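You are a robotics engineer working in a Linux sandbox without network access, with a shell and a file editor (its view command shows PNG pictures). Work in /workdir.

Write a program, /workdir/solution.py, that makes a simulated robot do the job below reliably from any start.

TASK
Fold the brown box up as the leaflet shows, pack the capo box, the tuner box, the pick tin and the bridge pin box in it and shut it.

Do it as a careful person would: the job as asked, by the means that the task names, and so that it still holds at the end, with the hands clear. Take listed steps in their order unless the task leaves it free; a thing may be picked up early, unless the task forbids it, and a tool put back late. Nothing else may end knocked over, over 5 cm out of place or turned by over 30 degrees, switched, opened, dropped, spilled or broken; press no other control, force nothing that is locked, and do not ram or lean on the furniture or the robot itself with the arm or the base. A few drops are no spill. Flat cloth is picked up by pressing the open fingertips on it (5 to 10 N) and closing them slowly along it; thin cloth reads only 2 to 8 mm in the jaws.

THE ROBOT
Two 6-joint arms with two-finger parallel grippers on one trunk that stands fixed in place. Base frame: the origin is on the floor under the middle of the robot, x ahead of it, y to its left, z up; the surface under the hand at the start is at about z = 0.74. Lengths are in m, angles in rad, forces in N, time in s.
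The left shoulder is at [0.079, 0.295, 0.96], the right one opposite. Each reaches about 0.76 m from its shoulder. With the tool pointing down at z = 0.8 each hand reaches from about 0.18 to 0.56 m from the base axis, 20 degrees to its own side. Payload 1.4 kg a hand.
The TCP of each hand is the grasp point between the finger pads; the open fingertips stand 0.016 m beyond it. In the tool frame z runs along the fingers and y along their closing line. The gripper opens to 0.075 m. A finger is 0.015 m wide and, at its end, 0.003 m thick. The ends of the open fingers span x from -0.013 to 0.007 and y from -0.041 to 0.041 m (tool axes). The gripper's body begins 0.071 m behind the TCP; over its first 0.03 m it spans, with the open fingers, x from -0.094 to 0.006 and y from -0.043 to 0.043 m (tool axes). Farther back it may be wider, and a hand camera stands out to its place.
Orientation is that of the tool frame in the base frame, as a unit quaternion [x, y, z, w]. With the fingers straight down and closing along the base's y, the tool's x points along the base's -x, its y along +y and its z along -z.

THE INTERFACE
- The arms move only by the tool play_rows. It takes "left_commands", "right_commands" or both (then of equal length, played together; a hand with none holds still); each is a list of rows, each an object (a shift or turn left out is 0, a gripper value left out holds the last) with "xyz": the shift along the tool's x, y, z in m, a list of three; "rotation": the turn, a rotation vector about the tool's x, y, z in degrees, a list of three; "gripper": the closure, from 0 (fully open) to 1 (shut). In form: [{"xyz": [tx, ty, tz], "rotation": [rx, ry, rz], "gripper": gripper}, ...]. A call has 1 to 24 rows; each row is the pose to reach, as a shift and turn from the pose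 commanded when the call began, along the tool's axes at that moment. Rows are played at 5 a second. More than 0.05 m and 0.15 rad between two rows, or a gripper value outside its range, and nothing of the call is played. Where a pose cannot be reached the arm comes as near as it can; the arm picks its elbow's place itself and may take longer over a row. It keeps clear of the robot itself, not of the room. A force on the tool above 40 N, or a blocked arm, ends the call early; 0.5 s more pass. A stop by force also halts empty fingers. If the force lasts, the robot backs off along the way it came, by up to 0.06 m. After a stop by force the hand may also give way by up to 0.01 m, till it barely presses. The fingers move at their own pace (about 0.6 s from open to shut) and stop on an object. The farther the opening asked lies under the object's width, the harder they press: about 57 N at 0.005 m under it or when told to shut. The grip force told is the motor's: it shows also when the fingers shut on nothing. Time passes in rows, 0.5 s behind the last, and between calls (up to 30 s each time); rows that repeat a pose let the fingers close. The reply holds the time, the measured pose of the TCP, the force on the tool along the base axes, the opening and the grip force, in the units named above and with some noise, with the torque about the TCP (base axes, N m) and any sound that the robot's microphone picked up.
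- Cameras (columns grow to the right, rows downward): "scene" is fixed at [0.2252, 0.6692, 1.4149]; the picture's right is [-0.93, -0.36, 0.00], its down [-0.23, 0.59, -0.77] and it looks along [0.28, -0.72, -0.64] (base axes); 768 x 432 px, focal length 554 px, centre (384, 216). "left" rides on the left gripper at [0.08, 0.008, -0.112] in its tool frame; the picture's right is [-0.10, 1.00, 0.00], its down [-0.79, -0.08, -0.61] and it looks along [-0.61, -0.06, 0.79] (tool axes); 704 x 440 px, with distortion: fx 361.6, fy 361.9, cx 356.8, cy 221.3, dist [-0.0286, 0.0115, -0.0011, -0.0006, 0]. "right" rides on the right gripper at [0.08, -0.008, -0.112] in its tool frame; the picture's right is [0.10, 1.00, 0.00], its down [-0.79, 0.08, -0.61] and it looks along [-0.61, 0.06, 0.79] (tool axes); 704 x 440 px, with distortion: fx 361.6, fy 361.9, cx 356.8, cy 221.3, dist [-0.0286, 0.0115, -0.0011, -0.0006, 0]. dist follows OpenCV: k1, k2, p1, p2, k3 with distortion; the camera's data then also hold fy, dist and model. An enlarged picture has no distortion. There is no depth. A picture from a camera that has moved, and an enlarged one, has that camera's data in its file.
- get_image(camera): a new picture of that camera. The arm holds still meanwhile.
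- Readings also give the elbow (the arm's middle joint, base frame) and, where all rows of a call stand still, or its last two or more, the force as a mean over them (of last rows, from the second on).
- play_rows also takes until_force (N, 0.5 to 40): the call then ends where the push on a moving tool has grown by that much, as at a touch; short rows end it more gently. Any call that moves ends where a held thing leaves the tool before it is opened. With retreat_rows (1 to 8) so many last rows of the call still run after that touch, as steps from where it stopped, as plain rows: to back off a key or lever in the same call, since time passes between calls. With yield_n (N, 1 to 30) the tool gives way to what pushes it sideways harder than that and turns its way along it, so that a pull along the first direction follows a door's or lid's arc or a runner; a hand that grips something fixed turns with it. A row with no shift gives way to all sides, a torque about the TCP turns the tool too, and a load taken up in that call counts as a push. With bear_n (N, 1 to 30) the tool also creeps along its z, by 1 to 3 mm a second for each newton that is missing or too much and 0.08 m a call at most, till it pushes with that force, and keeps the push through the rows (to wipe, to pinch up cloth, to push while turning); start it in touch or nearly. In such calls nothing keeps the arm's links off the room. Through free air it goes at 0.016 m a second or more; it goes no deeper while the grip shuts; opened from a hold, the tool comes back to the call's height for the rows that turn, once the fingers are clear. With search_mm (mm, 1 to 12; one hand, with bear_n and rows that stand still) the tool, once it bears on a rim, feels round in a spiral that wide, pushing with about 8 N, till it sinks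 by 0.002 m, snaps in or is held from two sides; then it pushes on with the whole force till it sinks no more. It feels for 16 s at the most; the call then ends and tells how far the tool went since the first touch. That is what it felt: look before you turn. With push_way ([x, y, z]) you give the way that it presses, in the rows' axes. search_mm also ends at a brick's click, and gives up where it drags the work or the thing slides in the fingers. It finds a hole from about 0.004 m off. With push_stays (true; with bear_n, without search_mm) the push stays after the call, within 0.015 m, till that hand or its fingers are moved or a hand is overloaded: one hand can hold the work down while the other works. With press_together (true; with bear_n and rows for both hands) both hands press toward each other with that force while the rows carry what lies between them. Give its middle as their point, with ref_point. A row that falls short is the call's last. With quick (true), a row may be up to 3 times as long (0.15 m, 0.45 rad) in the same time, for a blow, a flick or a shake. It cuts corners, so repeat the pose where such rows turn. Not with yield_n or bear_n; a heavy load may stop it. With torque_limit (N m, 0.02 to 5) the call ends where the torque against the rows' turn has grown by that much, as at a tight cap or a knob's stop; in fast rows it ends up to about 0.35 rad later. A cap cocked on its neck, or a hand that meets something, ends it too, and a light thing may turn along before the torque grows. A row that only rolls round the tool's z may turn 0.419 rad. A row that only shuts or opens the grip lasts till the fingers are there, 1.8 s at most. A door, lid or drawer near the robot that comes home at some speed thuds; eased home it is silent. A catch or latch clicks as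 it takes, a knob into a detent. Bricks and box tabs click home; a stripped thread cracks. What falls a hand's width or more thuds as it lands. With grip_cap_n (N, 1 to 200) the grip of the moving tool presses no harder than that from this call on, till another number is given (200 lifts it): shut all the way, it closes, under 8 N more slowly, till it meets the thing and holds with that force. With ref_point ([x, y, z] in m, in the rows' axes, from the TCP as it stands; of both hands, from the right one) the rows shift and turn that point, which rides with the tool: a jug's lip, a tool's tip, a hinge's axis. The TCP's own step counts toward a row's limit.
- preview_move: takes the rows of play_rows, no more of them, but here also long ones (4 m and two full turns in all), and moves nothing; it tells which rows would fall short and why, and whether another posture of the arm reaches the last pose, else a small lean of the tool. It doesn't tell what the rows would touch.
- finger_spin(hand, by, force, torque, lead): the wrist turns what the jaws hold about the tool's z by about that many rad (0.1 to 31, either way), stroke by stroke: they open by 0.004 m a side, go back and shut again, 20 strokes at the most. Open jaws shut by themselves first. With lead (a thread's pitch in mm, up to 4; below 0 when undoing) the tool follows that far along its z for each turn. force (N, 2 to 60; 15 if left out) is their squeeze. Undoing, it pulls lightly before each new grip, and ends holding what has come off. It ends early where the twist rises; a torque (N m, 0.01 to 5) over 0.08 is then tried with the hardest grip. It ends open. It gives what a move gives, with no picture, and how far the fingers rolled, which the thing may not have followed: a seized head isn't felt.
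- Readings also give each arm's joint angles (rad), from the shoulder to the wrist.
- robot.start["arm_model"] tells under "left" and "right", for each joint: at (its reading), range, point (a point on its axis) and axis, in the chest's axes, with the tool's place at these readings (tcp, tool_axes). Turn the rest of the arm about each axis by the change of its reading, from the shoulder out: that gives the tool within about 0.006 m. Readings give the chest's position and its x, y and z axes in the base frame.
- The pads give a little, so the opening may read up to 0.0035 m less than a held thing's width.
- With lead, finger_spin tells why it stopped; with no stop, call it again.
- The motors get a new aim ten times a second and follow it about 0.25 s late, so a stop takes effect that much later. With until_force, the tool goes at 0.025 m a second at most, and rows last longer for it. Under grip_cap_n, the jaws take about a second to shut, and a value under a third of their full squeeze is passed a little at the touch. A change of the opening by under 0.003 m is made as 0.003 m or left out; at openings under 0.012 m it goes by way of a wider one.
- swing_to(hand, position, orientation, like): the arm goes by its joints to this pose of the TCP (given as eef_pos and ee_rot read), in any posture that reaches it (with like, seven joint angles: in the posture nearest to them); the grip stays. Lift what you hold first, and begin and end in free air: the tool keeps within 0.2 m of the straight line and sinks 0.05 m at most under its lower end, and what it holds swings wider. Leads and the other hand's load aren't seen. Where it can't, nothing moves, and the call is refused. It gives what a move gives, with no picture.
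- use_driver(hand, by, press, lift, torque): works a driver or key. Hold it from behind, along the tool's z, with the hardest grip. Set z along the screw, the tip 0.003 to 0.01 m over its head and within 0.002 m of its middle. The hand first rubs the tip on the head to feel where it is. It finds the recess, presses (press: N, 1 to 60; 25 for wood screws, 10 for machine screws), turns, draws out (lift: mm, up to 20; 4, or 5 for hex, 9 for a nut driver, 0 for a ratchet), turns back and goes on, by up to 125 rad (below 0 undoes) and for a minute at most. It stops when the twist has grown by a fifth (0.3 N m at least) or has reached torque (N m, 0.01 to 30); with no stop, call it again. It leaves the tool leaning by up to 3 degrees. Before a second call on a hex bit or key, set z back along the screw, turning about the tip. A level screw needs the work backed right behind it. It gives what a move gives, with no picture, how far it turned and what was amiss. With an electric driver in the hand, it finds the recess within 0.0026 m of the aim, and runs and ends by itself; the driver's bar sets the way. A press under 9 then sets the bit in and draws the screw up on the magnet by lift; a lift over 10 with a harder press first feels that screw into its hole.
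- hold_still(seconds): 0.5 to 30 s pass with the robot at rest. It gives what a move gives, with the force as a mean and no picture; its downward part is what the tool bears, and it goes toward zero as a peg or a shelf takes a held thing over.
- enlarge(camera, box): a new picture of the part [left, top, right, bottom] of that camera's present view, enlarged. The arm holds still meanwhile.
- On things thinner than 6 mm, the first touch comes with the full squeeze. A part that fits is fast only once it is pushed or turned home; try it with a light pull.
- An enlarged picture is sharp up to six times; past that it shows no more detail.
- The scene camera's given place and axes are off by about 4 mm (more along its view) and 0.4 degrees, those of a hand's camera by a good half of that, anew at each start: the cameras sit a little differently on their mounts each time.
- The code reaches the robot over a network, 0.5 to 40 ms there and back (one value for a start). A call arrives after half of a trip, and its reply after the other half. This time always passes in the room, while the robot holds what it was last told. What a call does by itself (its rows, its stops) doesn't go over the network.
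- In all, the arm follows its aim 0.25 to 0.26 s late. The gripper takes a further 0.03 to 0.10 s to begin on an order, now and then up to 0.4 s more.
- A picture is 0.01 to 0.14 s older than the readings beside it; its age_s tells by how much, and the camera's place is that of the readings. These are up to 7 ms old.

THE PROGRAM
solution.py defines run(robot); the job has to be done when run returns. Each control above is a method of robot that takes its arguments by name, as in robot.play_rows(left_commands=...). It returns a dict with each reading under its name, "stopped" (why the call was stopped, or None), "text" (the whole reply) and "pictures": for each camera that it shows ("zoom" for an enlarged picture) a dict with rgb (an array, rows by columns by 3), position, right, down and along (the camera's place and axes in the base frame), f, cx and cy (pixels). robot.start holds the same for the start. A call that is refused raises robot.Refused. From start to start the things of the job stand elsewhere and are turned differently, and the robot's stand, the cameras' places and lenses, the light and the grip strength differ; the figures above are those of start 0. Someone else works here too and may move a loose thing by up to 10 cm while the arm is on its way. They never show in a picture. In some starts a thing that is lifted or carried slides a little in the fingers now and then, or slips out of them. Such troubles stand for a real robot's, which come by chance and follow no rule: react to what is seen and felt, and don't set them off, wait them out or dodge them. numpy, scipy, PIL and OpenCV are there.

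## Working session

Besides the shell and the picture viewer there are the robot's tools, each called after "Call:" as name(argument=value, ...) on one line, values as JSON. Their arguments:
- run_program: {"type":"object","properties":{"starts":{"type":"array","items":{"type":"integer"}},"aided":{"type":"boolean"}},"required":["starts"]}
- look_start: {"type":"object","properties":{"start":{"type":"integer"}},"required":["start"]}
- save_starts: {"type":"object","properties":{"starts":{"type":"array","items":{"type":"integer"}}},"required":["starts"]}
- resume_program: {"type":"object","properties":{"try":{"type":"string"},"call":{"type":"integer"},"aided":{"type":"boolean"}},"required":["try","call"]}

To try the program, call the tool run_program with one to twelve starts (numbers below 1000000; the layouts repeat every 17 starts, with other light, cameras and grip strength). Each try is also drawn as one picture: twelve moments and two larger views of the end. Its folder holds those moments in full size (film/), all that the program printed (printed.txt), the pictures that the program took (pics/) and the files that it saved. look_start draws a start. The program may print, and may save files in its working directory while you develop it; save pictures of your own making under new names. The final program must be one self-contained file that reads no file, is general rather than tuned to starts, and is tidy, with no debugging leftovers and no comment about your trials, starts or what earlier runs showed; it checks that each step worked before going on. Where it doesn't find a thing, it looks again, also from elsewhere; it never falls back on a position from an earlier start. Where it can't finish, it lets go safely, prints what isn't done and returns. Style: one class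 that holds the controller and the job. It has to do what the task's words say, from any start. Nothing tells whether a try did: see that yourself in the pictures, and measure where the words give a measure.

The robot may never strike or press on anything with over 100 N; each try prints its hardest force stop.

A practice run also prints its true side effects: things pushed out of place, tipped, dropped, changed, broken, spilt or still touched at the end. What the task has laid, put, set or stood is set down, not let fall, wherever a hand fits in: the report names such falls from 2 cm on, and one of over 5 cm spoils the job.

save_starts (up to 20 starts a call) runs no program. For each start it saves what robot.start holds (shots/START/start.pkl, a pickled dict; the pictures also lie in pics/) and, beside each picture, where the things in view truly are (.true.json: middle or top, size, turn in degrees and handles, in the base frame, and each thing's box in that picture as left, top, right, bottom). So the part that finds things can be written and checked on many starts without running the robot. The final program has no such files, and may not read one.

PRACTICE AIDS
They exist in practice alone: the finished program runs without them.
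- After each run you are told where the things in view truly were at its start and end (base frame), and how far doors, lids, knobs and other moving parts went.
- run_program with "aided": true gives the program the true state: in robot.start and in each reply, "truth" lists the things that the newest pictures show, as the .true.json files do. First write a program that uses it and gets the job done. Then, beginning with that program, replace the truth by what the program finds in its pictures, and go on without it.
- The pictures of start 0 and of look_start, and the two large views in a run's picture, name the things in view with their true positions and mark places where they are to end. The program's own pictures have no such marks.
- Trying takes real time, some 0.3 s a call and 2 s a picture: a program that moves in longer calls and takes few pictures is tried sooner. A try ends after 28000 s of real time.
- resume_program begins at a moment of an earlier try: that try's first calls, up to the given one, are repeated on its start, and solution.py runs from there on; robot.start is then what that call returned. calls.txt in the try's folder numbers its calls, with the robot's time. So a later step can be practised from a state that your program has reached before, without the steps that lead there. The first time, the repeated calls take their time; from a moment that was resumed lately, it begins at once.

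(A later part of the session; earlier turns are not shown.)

```bash
cd /workdir; sed -n 1,420p fin/1geo.py
```

```text
"""Folds the brown mailer box as its leaflet shows, packs the four small things into it and shuts it.

The arms are first calibrated on the flat blank. After every step both hand cameras look at the box,
and a model of its fifteen panels is fitted to the pictures; that tells where the box is and what is
left to do.

Box frame: u runs from the front wall to the lid, v to the left, z up from the table. Spots on the box
are given in mm, poses in m, folds in degrees. Moves are written for the left hand (s = 1) and are
mirrored for the right one (s = -1).
"""
from contextlib import suppress

import cv2
import numpy as np
from scipy.ndimage import map_coordinates
from scipy.optimize import least_squares
from scipy.spatial.transform import Rotation

# ---------------------------------------------------------------------------------------- the robot
HAND = {1: "left", -1: "right"}
TABLE = 0.74
BODY = 0.166  # how far ahead the robot's body hangs over the table
TOUCH = TABLE + 0.0016  # where a fingertip seems to be that presses lightly on the blank
DOWN = np.diag([-1.0, 1.0, -1.0])
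MIRROR = np.diag([1.0, -1.0, 1.0, 1.0])
LIMITS = np.array([(-2.583, 3.019), (-1.536, 2.059), (0.035, 3.054), (-1.536, 1.536), (0.035, 3.107), (-2.059, 2.059)])
# The soft joints: stiffness (N m/rad), friction and sag (a fixed part and a part per N m), play and flex (per N m).
GAIN = np.array([80.0, 80, 80, 10, 10, 10])
STICK = np.radians([(0.26, 0.33, 0.75, 0.57, 0.55, 0.62), (0, 0.09, 0, 0.3, 0.9, 0)])
SAG = np.radians([(0.05, 0.15, -0.08, -0.1, 0.05, 0.05), (0, -0.03, 0, 0, -0.4, 0)])
PLAY = np.radians([0.17, 0.06, 0.02, 0.05, 0.04, 0.03])
FLEX = np.radians([0, 0.1, 0.05, 0.5, 0.4, 0])
MASSES = ((1.47, (0, 0, 0.13)), (0.98, (0.12, 0, 0.05)), (0.47, (0.03, 0, -0.05)), (0.4, (0, 0, 0)), (0.7, (-0.04, 0, -0.09)))
STRAIN = 0.112  # the farthest that a command may lie beyond the tool, lest the arm count as blocked
OPEN = 75
TIP = np.array([0.0005, 0, 0.015])
CORNER = np.array([0.006, 0, 0.015])
SLACK = (0, 0, 0)
# A finger from tip to root (mm): the tool's z, the x of its far edge, its thickness.
FINGER = np.array([(15, -5, 2.5), (-12, -29, 6), (-33, -52, 14), (-44, -72, 20), (-52, -94, 24), (-62, -94, 24)])
# Capsules round an arm (mm): link, both ends, radius, and whether it rides on the fingers.
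SHELL = ((4, (3, 1, 12), (0, 12, -52), 8, 1), (4, (-3, 1, 12), (-88, 12, -52), 8, 1), (4, (2, 12, -62), (-90, 12, -62), 14, 1),
         (4, (-44, -22, -80), (-44, 22, -80), 26, 0), (4, (-44, 0, -95), (-44, 0, -170), 32, 0),
         (4, (-44, 0, -123), (80, 0, -121), 9, 0), (4, (86, 0, -119), (88, 0, -122), 22, 0),
         (2, (-8, 0, 0), (9, 0, -60), 46, 0), (2, (6, 0, -50), (68, 0, -77), 37, 0), (1, (0, 0, 60), (250, 0, 62), 42, 0))
# Views for the calibration: the spot looked at (mm from the middle of the work place) and the hand's lean.
CALIBRATION = ((0, 20, 8, 8, 20), (40, 0, 45, 12, 0), (0, 0, 25, 10, -45), (-40, 30, 5, 30, 0), (-20, 20, 15, 35, 85),
               (40, 20, 6, 12, 115), (0, 0, 32, -3, 85), (60, 30, 38, 20, 45))

# ------------------------------------------------------------------------------------------ the box
HALF = 1.4  # half the card's thickness; the creases lie at that depth
# Panel: its parent, a point and the axis of their crease, its outline on the flat blank (left half, or left one of a pair).
PANELS = {
    "floor": (None, None, None, [(-69.1, 0), (-69.1, 86.5), (69, 86.5), (69, 0)]),
    "front": ("floor", (-69.1, 0), (0, 1), [(-69.1, 0), (-69.1, 86.6), (-114.1, 86.6), (-114.1, 0)]),
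    "top": ("front", (-114.1, 0), (0, 1), [(-114.1, 0), (-114.1, 82.6), (-120.9, 82.6), (-120.9, 0)]),
    "inner": ("top", (-120.9, 0), (0, 1), [(-120.9, 0), (-120.9, 82.6), (-162.3, 79.7), (-162.3, 64.5), (-165.2, 63),
                                           (-165.2, 31), (-162.3, 29), (-162.3, 0)]),
    "back": ("floor", (69, 0), (0, -1), [(69, 0), (69, 85.2), (114, 85.2), (114, 0)]),
    "lid": ("back", (114, 0), (0, -1), [(114, 0), (114, 81.8), (240, 81.8), (240, 0)]),
    "tuck": ("lid", (240, 0), (0, -1), [(240, 0), (240, 76.1), (276, 63.8), (276, 0)]),
    "side": ("floor", (0, 86.5), (1, 0), [(-65.7, 86.5), (-65.7, 130), (65.7, 130), (65.7, 86.5)]),
    "fear": ("side", (-65.7, 0), (0, 1), [(-65.7, 88.7), (-123.3, 88.7), (-123.3, 118.2), (-103.5, 128.1), (-65.7, 128.1)]),
    "bear": ("side", (65.7, 0), (0, -1), [(65.7, 88.7), (117.1, 88.7), (117.1, 118.2), (97.3, 128.1), (65.7, 128.1)]),
    "wing": ("lid", (0, 81.8), (1, 0), [(119.7, 81.8), (121.4, 87.5), (126, 94.1), (134.3, 101.9), (145.7, 109.7),
                                        (159.2, 116.9), (219.2, 116.9), (233, 81.8)]),
}
PARTS = [(name, s) for name, panel in PANELS.items() for s in ((1, -1) if panel[3][0][1] else (0,))]
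CREASES = PARTS[1:]
ROLLING = 0.405  # the least x of the box that leaves a hand room before its front wall
# Least and greatest x, y and yaw at which the arms work best on the flat blank, and on the tray's lid.
STATIONS = (((0.39, -0.04, -4), (0.405, 0.04, 4)), ((0.376, -0.03, -1), (0.384, 0.03, 1)))
# Thing: its size, the direction of its hue against the mat's (degrees) and the least strength of that hue, its row in the box.
ROWS = FORE, AFT = -26, 23
THINGS = {"capo box": ((72, 36, 18), 0, 0.32, FORE), "tuner box": ((62, 40, 18), 115, 0.28, AFT),
          "pick tin": ((55, 40, 16), 287, 0.5, AFT), "bridge pin box": ((50, 36, 16), 217, 0.2, FORE)}


# ----------------------------------------------------------------------------------------- geometry
def turn(vector):
    return cv2.Rodrigues(np.array(vector, float))[0]


def rot(axis, deg):
    return turn(np.radians(deg) * np.eye(3)["xyz".index(axis)])


def rotvec(r):
    return Rotation.from_matrix(r).as_rotvec()


def pose(p=(0, 0, 0), r=np.eye(3)):
    t = np.eye(4)
    t[:3, :3], t[:3, 3] = r, p
    return t


def inv(t):
    return pose(-t[:3, :3].T @ t[:3, 3], t[:3, :3].T)


def carry(t, points):
    return np.asarray(points, float) @ t[:3, :3].T + t[:3, 3]


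def nudged(t, step):
    return t @ pose(step[:3], turn(step[3:6]))


def between(a, b):
    """Shift and turn from one pose to another, along the first one's axes."""
    d = inv(a) @ b
    return np.r_[d[:3, 3], rotvec(d[:3, :3])]


def blend(a, b, share):
    return nudged(a, share * between(a, b))


def lying(x, y, yaw):
    return pose((x, y, TABLE), rot("z", yaw))


def place_of(t):
    return np.array([t[0, 3], t[1, 3], np.degrees(np.arctan2(t[1, 0], t[0, 0]))])


def mirrored(s, t):
    return MIRROR @ t @ MIRROR if s < 0 else t


def lean(side=0, front=0, spin=0):
    """Axes of a left hand that leans to its own side and to the front; spin 90 turns its camera to its own side."""
    return rot("y", -front) @ rot("x", -side) @ rot("z", -spin) @ DOWN


def at(spot, axes, point=TIP):
    """The tool pose with these axes that puts a point of the tool on a spot (mm)."""
    return pose(np.array(spot) / 1000 - axes @ point, axes)


def moved(t, u=0, v=0, z=0):
    return pose(np.array([u, v, z]) / 1000) @ t


def drawn_back(t, mm):
    return t @ pose((0, 0, -mm / 1000))


def viewing(spot, axes, mm):
    """The tool pose with these axes whose camera sees a spot from that far, clear of the fingers."""
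    return at(spot, axes, (0.08, 0.008, -0.112) + rot("y", -22)[:, 2] * mm / 1000)


def to(goal=None, push=None, gap=None):
    """A way point: pose, push (N, then N m) and opening (mm); what is left out stays as it was."""
    return goal, push, gap


def links(s, q):
    """Frames of upper arm, forearm, wrist, palm and tool for an arm's six joint angles."""
    d = np.degrees(q)
    upper = pose((0.06, 0.3 * s, 0.96), rot("z", -s * d[0])) @ pose((0.02, 0, 0), rot("y", d[1]))
    fore = upper @ pose((0, 0, 0.264), rot("y", d[2] - 90))
    wrist = fore @ pose((0.245, 0, 0.06), rot("y", d[3] - 90))
    palm = wrist @ pose((0, 0, -0.074), rot("x", s * (d[4] - 90)))
    return upper, fore, wrist, palm, palm @ pose(r=rot("z", s * d[5])) @ pose((-0.044, 0, -0.1663), DOWN)


def corrected(s, q, errors):
    """The tool's pose for joint angles, given the errors of the joints and of the shoulder's place."""
    return pose(errors[12:]) @ links(s, q + errors[:6])[-1]


def joints_for(s, t):
    """Joint angles for a tool pose, and their least margin (rad) to a limit; below 0 it is out of reach."""
    w = carry(t, (-0.044, 0, -0.1663)) - (0.06, 0.3 * s, 0.96)
    bearing = np.arctan2(w[1], w[0])
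    m = rot("z", -np.degrees(bearing)) @ t[:3, :3] @ DOWN
    pitch, yaw, roll = np.arctan2(m[0, 2], m[2, 2]), -np.arcsin(np.clip(m[1, 2], -1, 1)), np.arctan2(m[1, 0], m[1, 1])
    x, z = np.hypot(w[0], w[1]) - 0.02 + 0.074 * np.sin(pitch), w[2] + 0.074 * np.cos(pitch)
    a, b, span = 0.264, np.hypot(0.245, 0.06), np.hypot(x, z)
    bend = np.arccos(np.clip((span ** 2 - a * a - b * b) / (2 * a * b), -1, 0.953))  # never quite straight
    shoulder = np.arctan2(x, z) - np.arctan2(b * np.sin(bend), a + b * np.cos(bend))
    elbow = bend + np.arctan2(0.06, 0.245)
    q = np.array([-s * bearing, shoulder, elbow, pitch + np.pi - shoulder - elbow, np.pi / 2 + s * yaw, s * roll])
    return q, min((q - LIMITS[:, 0]).min(), (LIMITS[:, 1] - q).min(), 5 * (a + b - 0.012 - span))


def ease(s, *poses):
    """The least margin (rad) that an arm has at these tool poses, as far as it matters."""
    angles, margins = zip(*(joints_for(s, t) for t in poses))
    return min(*margins, *(1.9 - abs(q[5]) for q in angles), 0.3)


def within(s, q):
    """The tool pose at these joint angles, cut to what the arm can take."""
    return links(s, np.clip(q, LIMITS[:, 0] + (0.01, 0.01, 0.55, 0.01, 0.05, 0.01), LIMITS[:, 1] - 0.01))[-1]


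def torques(s, q, push=np.zeros(6)):
    """Joint torques of the arm's own weight, and those that make a force and moment at the fingertips."""
    frames = upper, fore, wrist, palm, tool = links(s, q)
    points = np.array([(0.06, 0.3 * s, 0.96), upper[:3, 3], fore[:3, 3], wrist[:3, 3], palm[:3, 3], palm[:3, 3]])
    axes = np.array([(0, 0, -s), upper[:3, 1], upper[:3, 1], upper[:3, 1], s * palm[:3, 0], s * palm[:3, 2]])
    weight = np.zeros(6)
    for i, (frame, (mass, middle)) in enumerate(zip(frames, MASSES)):
        arm = carry(frame, middle) - points
        weight[:i + 2] -= 9.81 * mass * (axes[:, 0] * arm[:, 1] - axes[:, 1] * arm[:, 0])[:i + 2]
    return weight, np.cross(axes, carry(tool, TIP) - points) @ push[:3] + axes @ push[3:]


def finger_points(gap, which=(1, -1)):
    """Points along the fingers' edges, in the tool frame."""
    z = np.r_[np.arange(15, -33, -1.0), np.arange(-33, -63, -3.0)]
    far, thick = (np.interp(-z, -FINGER[:, 0], FINGER[:, k]) for k in (1, 2))
    return np.vstack([np.column_stack([x + 0 * z, side * (gap / 2 + depth), z])
                      for side in which for x in (6, far, (6 + far) / 2) for depth in (0 * z, thick)]) / 1000


def hand_points(gap):
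    """Points on the fingers, the gripper's body and the camera."""
    body = [(x, y, -75) for x in range(-94, 7, 20) for y in (-43, 0, 43)]
    camera = [(x, y, -112 + z) for x in (30, 65, 105) for y in (-22, 22) for z in (-20, 8)]
    return np.vstack([finger_points(gap)[::4], np.array(body + camera) / 1000])


def shell(s, q, gap):
    """Ends and radii of the capsules round an arm."""
    frames = links(s, q)
    parts = [(carry(frames[link], (np.array([a, b]) + (0, rides * gap / 2, 0)) * (1, side, 1) / 1000), radius / 1000)
             for link, a, b, radius, rides in SHELL for side in (1, -1)[:1 + rides]]
    return np.array([part[0] for part in parts]), np.array([part[1] for part in parts])


def folded(name, folds):
    """Carries the flat blank's points of a (left) panel to their place at these folds."""
    parent, point, axis, _ = PANELS[name]
    if parent is None:
        return np.eye(4)
    p, r = np.array([*point, HALF]) / 1000, turn(np.radians(folds.get(name, 0)) * np.array([*axis, 0]))
    return folded(parent, folds) @ pose(p - r @ p, r)


def outline(name):
    points = np.array(PANELS[name][3], float)
    return points if points[0, 1] else np.vstack([points[1:-1], points[-2:0:-1] * (1, -1)])


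def inside(polygon, points):
    a, b, x, y = polygon, np.roll(polygon, -1, 0), points[:, :1], points[:, 1:2]
    edge = a[:, 0] + (y - a[:, 1]) * (b[:, 0] - a[:, 0]) / (b[:, 1] - a[:, 1] + 1e-12)
    return (((a[:, 1] > y) != (b[:, 1] > y)) & (x < edge)).sum(1) % 2 == 1


def standoff(name, folds, points):
    """How far (mm) the nearest of these points stands off a panel's outer face."""
    local = carry(inv(folded(name, folds)), points) * 1000
    return -local[inside(outline(name), local), 2].max(initial=-99)


def against(name, folds, spot, axes, gap=0.0, finger=0, clear=0.0):
    """The tool pose with a fingertip over a spot of a panel, and that finger just touching the panel's outer face."""
    frame = folded(name, folds)
    t = frame @ at((*spot, 0), frame[:3, :3].T @ axes, TIP + (0, finger * (gap / 2 + 1) / 1000, 0))
    off = standoff(name, folds, carry(t, finger_points(gap, (finger,) if finger else (1, -1))))
    return moved(t, *frame[:3, 2] * (min(off, 0) - clear))


def inward(name, folds):
    """The way (box frame) in which a push folds a panel further."""
    return folded(name, folds)[:3, 2]


def panel_frames(box, folds):
    """Frames of all panels, from the box's pose and the angles of its creases."""
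    sides = {s: {name: angle for (name, side), angle in folds.items() if side in (0, s)} for s in (1, 0, -1)}
    return [box @ (MIRROR if s < 0 else np.eye(4)) @ folded(name, sides[s]) for name, s in PARTS]


def rim(name):
    """Points round a panel's edge (m) and the outward directions there."""
    corners, points, ways = outline(name), [], []
    for a, b in zip(corners, np.roll(corners, -1, 0)):
        length = np.linalg.norm(b - a)
        way = np.array([a[1] - b[1], b[0] - a[0]]) / length
        way *= -1 if inside(corners, ((a + b) / 2 + 0.2 * way)[None])[0] else 1
        for share in np.arange(2.5, length - 2, 4) / length:
            points.append((*(a + share * (b - a)), HALF))
            ways.append((*way, 0))
    return np.array(points) / 1000, np.array(ways)


OUTLINES = [outline(name) for name, _ in PARTS]
CORNERS = [np.column_stack([corners, np.full(len(corners), HALF)]) / 1000 for corners in OUTLINES]
RIMS = [rim(name) for name, _ in PARTS]


# ----------------------------------------------------------------------------------------- pictures
def camera_pose(picture):
    u, _, v = np.linalg.svd(np.column_stack([picture[axis] for axis in ("right", "down", "along")]))
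    return pose(picture["position"], u @ v)


def pixels(view, points):
    local = carry(inv(view["pose"]), points)
    return local[..., :2] / np.maximum(local[..., 2:], 0.01) * view["focal"] + view["centre"]


def rays(view, spots):
    return np.column_stack([(spots - view["centre"]) / view["focal"], np.ones(len(spots))]) @ view["pose"][:3, :3].T


def sample(image, spots):
    return map_coordinates(image, [spots[..., 1], spots[..., 0]], order=1)


def fill(mask, spots, value=1):
    cv2.fillPoly(mask, [np.round(np.clip(spots, -4000, 4000) * 8).astype(np.int32)], value, shift=3)


def hull(spots):
    return cv2.convexHull(spots.astype(np.float32))[:, 0]


def mat_hue(hues):
    """The green mat's hue among a picture's: whatever the colour cast, those of card and white paper lie at fixed steps from it."""
    counts = np.log(cv2.GaussianBlur(np.histogram2d(*hues.T, bins=100, range=[(-0.5, 0.5)] * 2)[0], (0, 0), 1.5) + 100)
    red, blue = np.mgrid[20:61, 20:56].reshape(2, -1)
    score = 2 * counts[red, blue] + counts[red + 25, blue - 15] + counts[red + 11, blue + 7] - ((red - 42) ** 2 + (blue - 38) ** 2) / 100
    peak = (np.array([red, blue])[:, score.argmax()] - 49.5) / 100
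    return np.median([peak, *hues[np.linalg.norm(hues - peak, axis=1) < 0.07][::20]], 0)


def view_of(picture, where):
    """A picture without distortion, its colours told against the green mat's, and how like card each pixel is."""
    focal, centre = np.array([picture["f"], picture.get("fy") or picture["f"]]), np.array([picture["cx"], picture["cy"]])
    rgb = np.asarray(picture["rgb"], np.float32)
    if picture.get("dist") is not None:
        rgb = cv2.undistort(rgb, np.vstack([np.column_stack([np.diag(focal), centre]), (0, 0, 1)]), np.array(picture["dist"]))
    rgb = cv2.GaussianBlur(rgb, (0, 0), 0.8) + 4
    hue, light = np.log(rgb[..., ::2] / rgb[..., 1:2]), rgb.mean(2)
    green = mat_hue(hue[light > 60])
    hue -= green
    depth = np.clip((hue - (0.24, -0.12)) @ (0.16, -0.26) / 0.093, 0, 1)
    off = np.linalg.norm(hue - (0.24, -0.12) - depth[..., None] * (0.16, -0.26), axis=2)
    card = np.clip((0.12 - off) / 0.05, -1, 1) * (light > 38)
    bare = (np.linalg.norm(hue, axis=2) < 0.1) & (light > 0.4 * np.median(light))
    other = cv2.morphologyEx(np.float32(~bare & (card < 0)), cv2.MORPH_OPEN, np.ones((5, 5)))
    return dict(pose=where, focal=focal, centre=centre, hue=hue, white=-green @ (1, 1j), light=light, card=np.float32(card), bare=np.float32(bare),
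                other=other, free=np.ones_like(light))


def cluttered(views, points):
    """Which points may lie in something other than the box: one picture shows such a thing there, and none the bare mat."""
    bare, other = (np.any([sample(view[kind], pixels(view, points)) > 0.5 for view in views], 0) for kind in ("bare", "other"))
    return other & ~bare


def hits(frames, origin, ways):
    """How far along each ray every panel is met."""
    found = np.full((len(frames), len(ways)), np.inf)
    for k, (frame, corners) in enumerate(zip(frames, OUTLINES)):
        start, way = carry(inv(frame), origin) * 1000, ways @ frame[:3, :3] * 1000
        far = (HALF - start[2]) / (way[:, 2] + 1e-9)
        met = (far > 0) & inside(corners + 0.4 * np.sign(corners - corners.mean(0)), start + far[:, None] * way)
        found[k, met] = far[met]
    return found


def covered(views, frames):
    """How well the panels' shadows in the pictures cover the card and nothing else."""
    corners, total = [carry(frame, points) for frame, points in zip(frames, CORNERS)], 0
    for view in views:
        card = view["card"][::2, ::2]
        mask = np.zeros(card.shape, np.uint8)
        for spots in np.split(pixels(view, np.vstack(corners)) / 2, np.cumsum([len(c) for c in corners])[:-1]):
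            fill(mask, spots)
        total += cv2.sumElems(cv2.multiply(card, mask, dtype=cv2.CV_32F))[0]
    return total


def contour(view, frames, reach):
    """The model's outline in a picture: panel and place of each point, its normal, and where card ends near it (else nan)."""
    owner = np.concatenate([np.full(len(points), k) for k, (points, _) in enumerate(RIMS)])
    local, ways = (np.vstack(part) for part in zip(*RIMS))
    axes, origins = np.array(frames)[owner, :3, :3], np.array(frames)[owner, :3, 3]

    def seen(points):
        return pixels(view, np.einsum("nij,nj->ni", axes, points) + origins)
    middle = seen(local)
    along = seen(local + np.cross(ways, (0, 0, 0.001))) - middle
    normal = along[:, ::-1] * (1, -1) / np.linalg.norm(along, axis=1)[:, None]
    normal *= np.sign(((seen(local + 0.001 * ways) - middle) * normal).sum(1))[:, None]
    local[:, 2] += np.sign(((seen(local + (0, 0, 0.001)) - middle) * normal).sum(1)) * HALF / 1000
    spots = seen(local)
    keep = np.all([sample(view["free"], spots + d * normal) > 0.99 for d in (-4, 0, 4)], 0)
    for d in (1.5, 4):
        keep &= np.isinf(hits(frames, view["pose"][:3, 3], rays(view, spots + d * normal)).min(0))
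    owner, local, spots, normal = owner[keep], local[keep], spots[keep], normal[keep]
    steps = np.arange(-reach - 3, reach + 3.1, 0.5)
    line = spots[:, None] + steps[:, None] * normal[:, None]
    red, card, steps = sample(view["hue"][..., 0], line), sample(view["card"], line), steps[6:-6]
    drop = (red[:, 4:-8] - red[:, 8:-4]) * (card[:, :-12] > -0.5) * (card[:, 12:] < 0)
    best = np.argmax(drop * np.exp(-0.5 * (steps / reach) ** 2), 1)
    near = np.maximum(drop, 0) ** 2 * (abs(steps - steps[best, None]) < 1.6)
    shift = np.where(near.max(1, initial=0) > 0.07 ** 2, near @ steps / (near.sum(1) + 1e-9), np.nan)
    return owner, local, normal, spots + shift[:, None] * normal


def misses(view, frames, marks):
    """How far (pixels) the model's outline points lie off the edges that were found for them."""
    owner, local, normal, found = marks
    frames = np.array(frames)[owner]
    return ((pixels(view, np.einsum("nij,nj->ni", frames[:, :3, :3], local) + frames[:, :3, 3]) - found) * normal).sum(1)


def fitted(model, start, spread, reaches):
    """Fits the numbers of a model (they give views and panel frames) to the edges.
```

```bash
cd /workdir; sed -n 420,529p fin/1geo.py; cat fin/2poses.py
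```

```text
    Gives the numbers, their inverse covariance in units of the spread, and each panel's share of outline found."""
    x = np.zeros(len(start))
    for reach in reaches:
        views, frames = model(start + x * spread)
        marks = [contour(view, frames, reach) for view in views]

        def errors(numbers):
            views, frames = model(start + numbers * spread)
            return np.concatenate([misses(view, frames, mark) for view, mark in zip(views, marks)])
        error = errors(x)
        found = np.isfinite(error)
        slope = np.column_stack([errors(x + 0.01 * e) - error for e in np.eye(len(x))])[found] / 0.01
        error, step = error[found], np.zeros(len(x))
        for _ in range(6):
            weight = 1 / (max(0.6, reach / 5) ** 2 + (error + slope @ step) ** 2) / 2
            sureness = (slope.T * weight) @ slope + np.eye(len(x))
            step = -np.linalg.solve(sureness, slope.T @ (weight * error) + x)
        x += step
    owner, good = np.concatenate([mark[0] for mark in marks]), abs(np.nan_to_num(errors(x), nan=9)) < 1.5
    return start + x * spread, sureness, [np.bincount(owner, share, len(PARTS)) for share in (good, None)]


def find_blank(view):
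    """Where the flat blank lies by one picture: x, y, yaw, and the share of it that is seen to match."""
    cell, best = 0.004, (0.4, 0, 0, -1)
    x, y = np.meshgrid(np.arange(-0.15, 1.0, cell), np.arange(-0.65, 0.65, cell), indexing="ij")
    table = sample(view["card"], pixels(view, np.dstack([x, y, np.full_like(x, TABLE + 0.003)])))
    for yaw in np.arange(-44, 45, 2):
        shape = np.zeros((161, 161), np.uint8)
        for frame, corners in zip(panel_frames(lying(0, 0, yaw), {}), CORNERS):
            fill(shape, carry(frame, corners)[:, 1::-1] / cell + 80)
        score = cv2.matchTemplate(table, 2 * shape.astype(np.float32) - cv2.dilate(shape, np.ones((13, 13))), cv2.TM_CCORR)
        i, j = np.unravel_index(score.argmax(), score.shape)
        if score[i, j] / shape.sum() > best[3]:
            best = (x[i + 80, 0], y[0, j + 80], yaw, score[i, j] / shape.sum())
    return best


def searched(score, start, steps, ranges):
    """The numbers that score best: each is tried over its range, if it has one, and in ever finer steps."""
    best, top = np.array(start, float), score(start)
    for fineness in (1, 1, 0.4, 0.4, 0.15):
        for k, step in enumerate(steps):
            for values in (ranges[k] * (fineness == 1), best[k] + fineness * step * np.array([-2, -1, 1, 2] if step else [])):
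                for value in values:
                    trial = np.r_[best[:k], value, best[k + 1:]]
                    gain = score(trial) - top
                    if gain > 0:
                        best, top = trial, top + gain
    return best


def block(place, size):
    return carry(place, [np.multiply(size, (x, y, z)) / 1000 for x in (-0.5, 0.5) for y in (-0.5, 0.5) for z in (0, 1)])


def patches(view, name):
    """Outlines of the patches in a thing's colour: as it is, and as glare fades it toward white."""
    _, shade, strength, _ = THINGS[name]
    hue, way = view["hue"] @ (1, 1j), np.exp(1j * np.radians(shade))
    colour, white = hue / way, view["white"]
    pure = (colour.real > strength) & (abs(colour.imag) < 0.36 * colour.real)
    faded = (hue - white) * abs(2 * strength * way - white) / (2 * strength * way - white)
    faded = (faded.real > -0.05) & (abs(faded.imag) < 0.06 + 0.25 * faded.real) & (abs(hue) > 0.11)
    for mask in (pure, pure | faded):
        mask = np.uint8(mask & (view["light"] > 12) & (view["free"] > 0))
        mask = cv2.morphologyEx(cv2.morphologyEx(mask, cv2.MORPH_CLOSE, np.ones((3, 3))), cv2.MORPH_OPEN, np.ones((3, 3)))
        for patch in cv2.findContours(mask, cv2.RETR_EXTERNAL, cv2.CHAIN_APPROX_SIMPLE)[0]:
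            x, y, width, height = cv2.boundingRect(patch)
            if pure[y:y + height, x:x + width].mean() > 0.05:
                yield hull(patch[:, 0])


def resting(size, x, y, yaw, pitch=0):
    """The pose of a block with its lowest edge on the table."""
    return lying(x, y, yaw) @ pose((0, 0, abs(np.sin(np.radians(pitch))) * size[0] / 2000), rot("y", pitch))


def find_thing(view, name, propped=False):
    """The patch of a picture that is most like a thing: its misfit (mm), its pose, and its size as it lies (flat, on edge or propped up)."""
    length, width, height = THINGS[name][0]
    ways = np.array([(np.cos(a), np.sin(a)) for a in np.linspace(0, 2 * np.pi, 32, endpoint=False)]).T
    guesses = [(size, doubt, (yaw,)) for size, doubt in (((length, width, height), 0), ((length, height, width), 0.6)) for yaw in (0, 60, 120)]
    guesses += [((length, width, height), 2.2, (yaw, 35)) for yaw in range(0, 360 * propped, 60)]
    eye, best = view["pose"][:3, 3], (np.inf, None, None)
    for spots in patches(view, name):
        ray = rays(view, (spots.min(0) + spots.max(0))[None] / 2)[0]
        far = (TABLE + 0.01 - eye[2]) / ray[2]
        middle, mm = eye + far * ray, 1000 * far / view["focal"][0]
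        if not (far > 0 and 0.1 < middle[0] < 0.8 and abs(middle[1]) < 0.6 and 400 < cv2.contourArea(spots) * mm ** 2 < 6000):
            continue
        for size, doubt, angles in guesses:
            def errors(x):
                over = (spots @ ways).max(0) - (pixels(view, block(resting(size, *x), size)) @ ways).max(0)
                return (over - np.clip(over.mean(), -1, 2)) * mm
            fit = least_squares(errors, (*middle[:2], *angles), x_scale=[0.001] * 2 + [2] * len(angles), method="lm", max_nfev=60)
            best = min(best, (doubt + np.sqrt(np.mean(fit.fun ** 2)), resting(size, *fit.x), size), key=lambda match: match[0])
    return best


def matches(view, name, places, size):
    """How well (0 to 1) a thing's patch in a picture agrees with its lying at each of these places."""
    def area(spots):
        mask = np.zeros(view["free"].shape, np.uint8)
        fill(mask, spots)
        return mask * view["free"] > 0
    seen = [area(spots) for spots in patches(view, name) if cv2.contourArea(spots) > 1000]
    shadows = [area(hull(pixels(view, block(place, size)))) for place in places]
    return np.array([max([(patch & shadow).sum() / (1 + (patch | shadow).sum()) for patch in seen], default=0) for shadow in shadows])


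# -------------------------------------------------------------- the left hand's poses on the box (mm)
def on_floor(z, v=22):
    """A fingertip on the floor."""
    return at((0, v, z), lean(31, 10))


def on_blank_edge(tilt, out=0, up=0):
    """A pad on the edge of the flat blank, which is tipped up about the far side's crease."""
    v, z = (216.5 + out) * rot("z", tilt)[:2, 0]
    return at((-20, v - 86.5, z + up), lean(6 - tilt / 4, 3 + 0.4 * tilt), CORNER + (0, OPEN / 2000, 0))


def on_side(angle, force):
    """The outer finger under a side wall, folding it."""
    gap, folds = np.interp(angle, (30, 70, 109, 135), (24, 14, 14, 20)), {"side": angle}
    t = against("side", folds, (0, 118), lean(np.interp(angle, (15, 90, 140, 160), (52, 35, 30, 22)), 12), gap, 1)
    return to(moved(t, z=max(0, 6 - 1000 * carry(t, TIP + (0, gap / 2000, 0))[2])), force * inward("side", folds), gap)


def on_ear(name, angle, force=0, clear=0, up=0):
    """The shut fingers on an ear of the upright side wall."""
    folds = {"side": 86, name: angle}
    u, leaning, spins = (105, (8, 19), (0, 50, 60)) if name == "bear" else (-105, (6, 10), (105, 75, 60))
    t = against(name, folds, (u, 112), lean(*leaning, np.interp(angle, (0, 90, 150), spins)), clear=clear)
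    return to(moved(t, z=up), force * inward(name, folds), 0)


def beside_wall(angle, force=0, clear=0, up=0):
    """The shut fingers on the outside of the upright side wall."""
    t = against("side", {"side": angle}, (0, 112), lean(8, 15), clear=clear)
    return to(moved(t, z=up), force * inward("side", {"side": angle}), 0)


def side_grip(u=40, tilt=0):
    """Jaws across the upright side wall; tilt tips the box up about that wall's foot."""
    return folded("side", {"side": 89 - tilt}) @ at((u, 108.5, HALF), rot("x", -90) @ lean(0, 21))


def inner_grip(front=0, top=0, inner=0):
    return folded("inner", {"front": front, "top": top, "inner": inner}) @ at((-142, 46, HALF), rot("y", -90) @ lean(22, 0, 90))


def profile(front, top, inner, high, low):
    """Outer points (u, z): that high on the front wall, its top's two corners, that far along the inner wall."""
    folds = {"front": front, "top": top, "inner": inner}
    spots = (("front", -69.1 - high), ("front", -114.1), ("top", -120.9), ("inner", -120.9 - low))
    return np.array([1000 * carry(folded(name, folds), (u / 1000, 0, 0))[::2] for name, u in spots])


def jaws(point, tilt, gap, push=SLACK):
    """Jaws across the front wall, the rear fingertip at a point (u, z)."""
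    return to(at((point[0], 42, point[1]), rot("y", -tilt) @ lean(18, 0, 90), TIP + (0, gap / 2000, 0)), push, gap)


def raising(front, force=0, clear=0):
    """The shut fingers under the front wall."""
    points, (across, along) = profile(front, 2, 57, 36, 0), rot("z", 27).T[:2, :2]
    tip = points[0] + across * (((points[:3] - points[0]) @ across - (2.5, 3.5, 4)).min() - clear)
    return jaws(tip + max(0, 8 - tip[1]) * along / along[1], 27, 0, force * rot("y", -min(35, 90 - front))[:, 0])


def rolling(front, top, inner, tilt, loose, push=SLACK, clear=0):
    """One finger before the front wall and one on the inner wall."""
    points, total = profile(front, top, inner, 0, 30), front + top + inner
    across, wall, face = (rot("z", angle)[:2, 0] for angle in (tilt, 90 - front, 90 - total))
    tip = points[3] - face * (clear + 2.5 * max(0, np.sin(np.radians(total - tilt))))
    return jaws(tip, tilt, max(0, (tip - points[0]) @ wall / (across @ wall) + loose), push)


def on_top(z, force=0, v=50):
    """The shut fingers over the top of the rolled front wall."""
    return to(at((-63, v, z), lean(22, 3)), (0.1 * force, -0.15 * force, -force), 0)


def front_grip():
    return at((-65.7, 55, 22), lean(30, -2, 90))


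def lid_grip(name, folds, spot, side=42, off=0):
    """Jaws across the lid or one of its flaps, coming from the side."""
    return folded(name, folds) @ at((*spot, HALF + off), rot("y", 90) @ lean(side, 0, 90))


def under_lid(back, lid, force=0):
    """The lower finger under the lid's wing, raising the back wall."""
    folds, share = {"back": back, "lid": lid}, np.clip((back + lid - 15) / 70, 0, 1)
    axes = blend(pose(r=lean(52, 18)), pose(r=lean(42, 0, 90)), share)[:3, :3]
    return to(against("wing", folds, (165 + 23 * share, 100), axes, 32, 1), force * inward("wing", folds), 32)


def behind_lid(back, lid, gap, clear=0):
    """The upper finger behind the lid; the farther back that leans, the more the pose spares the arm's reach."""
    v, front = (np.interp(back, (22, 43, 63), values) for values in ((45, 24, 24), (30, 12, 0)))
    return against("lid", {"back": back, "lid": lid}, (178, v), lean(57, front, 15), gap, -1, clear)


def straddling(back, lid):
    """Open jaws with one finger behind the back wall and the other on the lid."""
    folds, points = {"back": back, "lid": lid}, finger_points(OPEN, (-1,))
    poses = [against("back", folds, (105, 32), lean(57, 0, spin), OPEN, 1) for spin in range(0, 90, 2)]
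    return poses[max(0, np.argmax([standoff("lid", folds, carry(t, points)) < 0 for t in poses]) - 1)]


def shoehorn(u, z):
    """The shut fingers as a wall for the tuck's edge to slide down on; it overhangs while the tuck still points at it."""
    side, front = (np.interp(u, (-86, -72, -56), angles) for angles in ((42, 36, 25), (-20, -10, 10)))
    return at((u, -22, z), lean(side, front, 90))


def on_lid(lid, clear=0):
    return against("lid", {"back": 90, "lid": lid}, (226, 0), lean(22, 20, 90), clear=clear)
```

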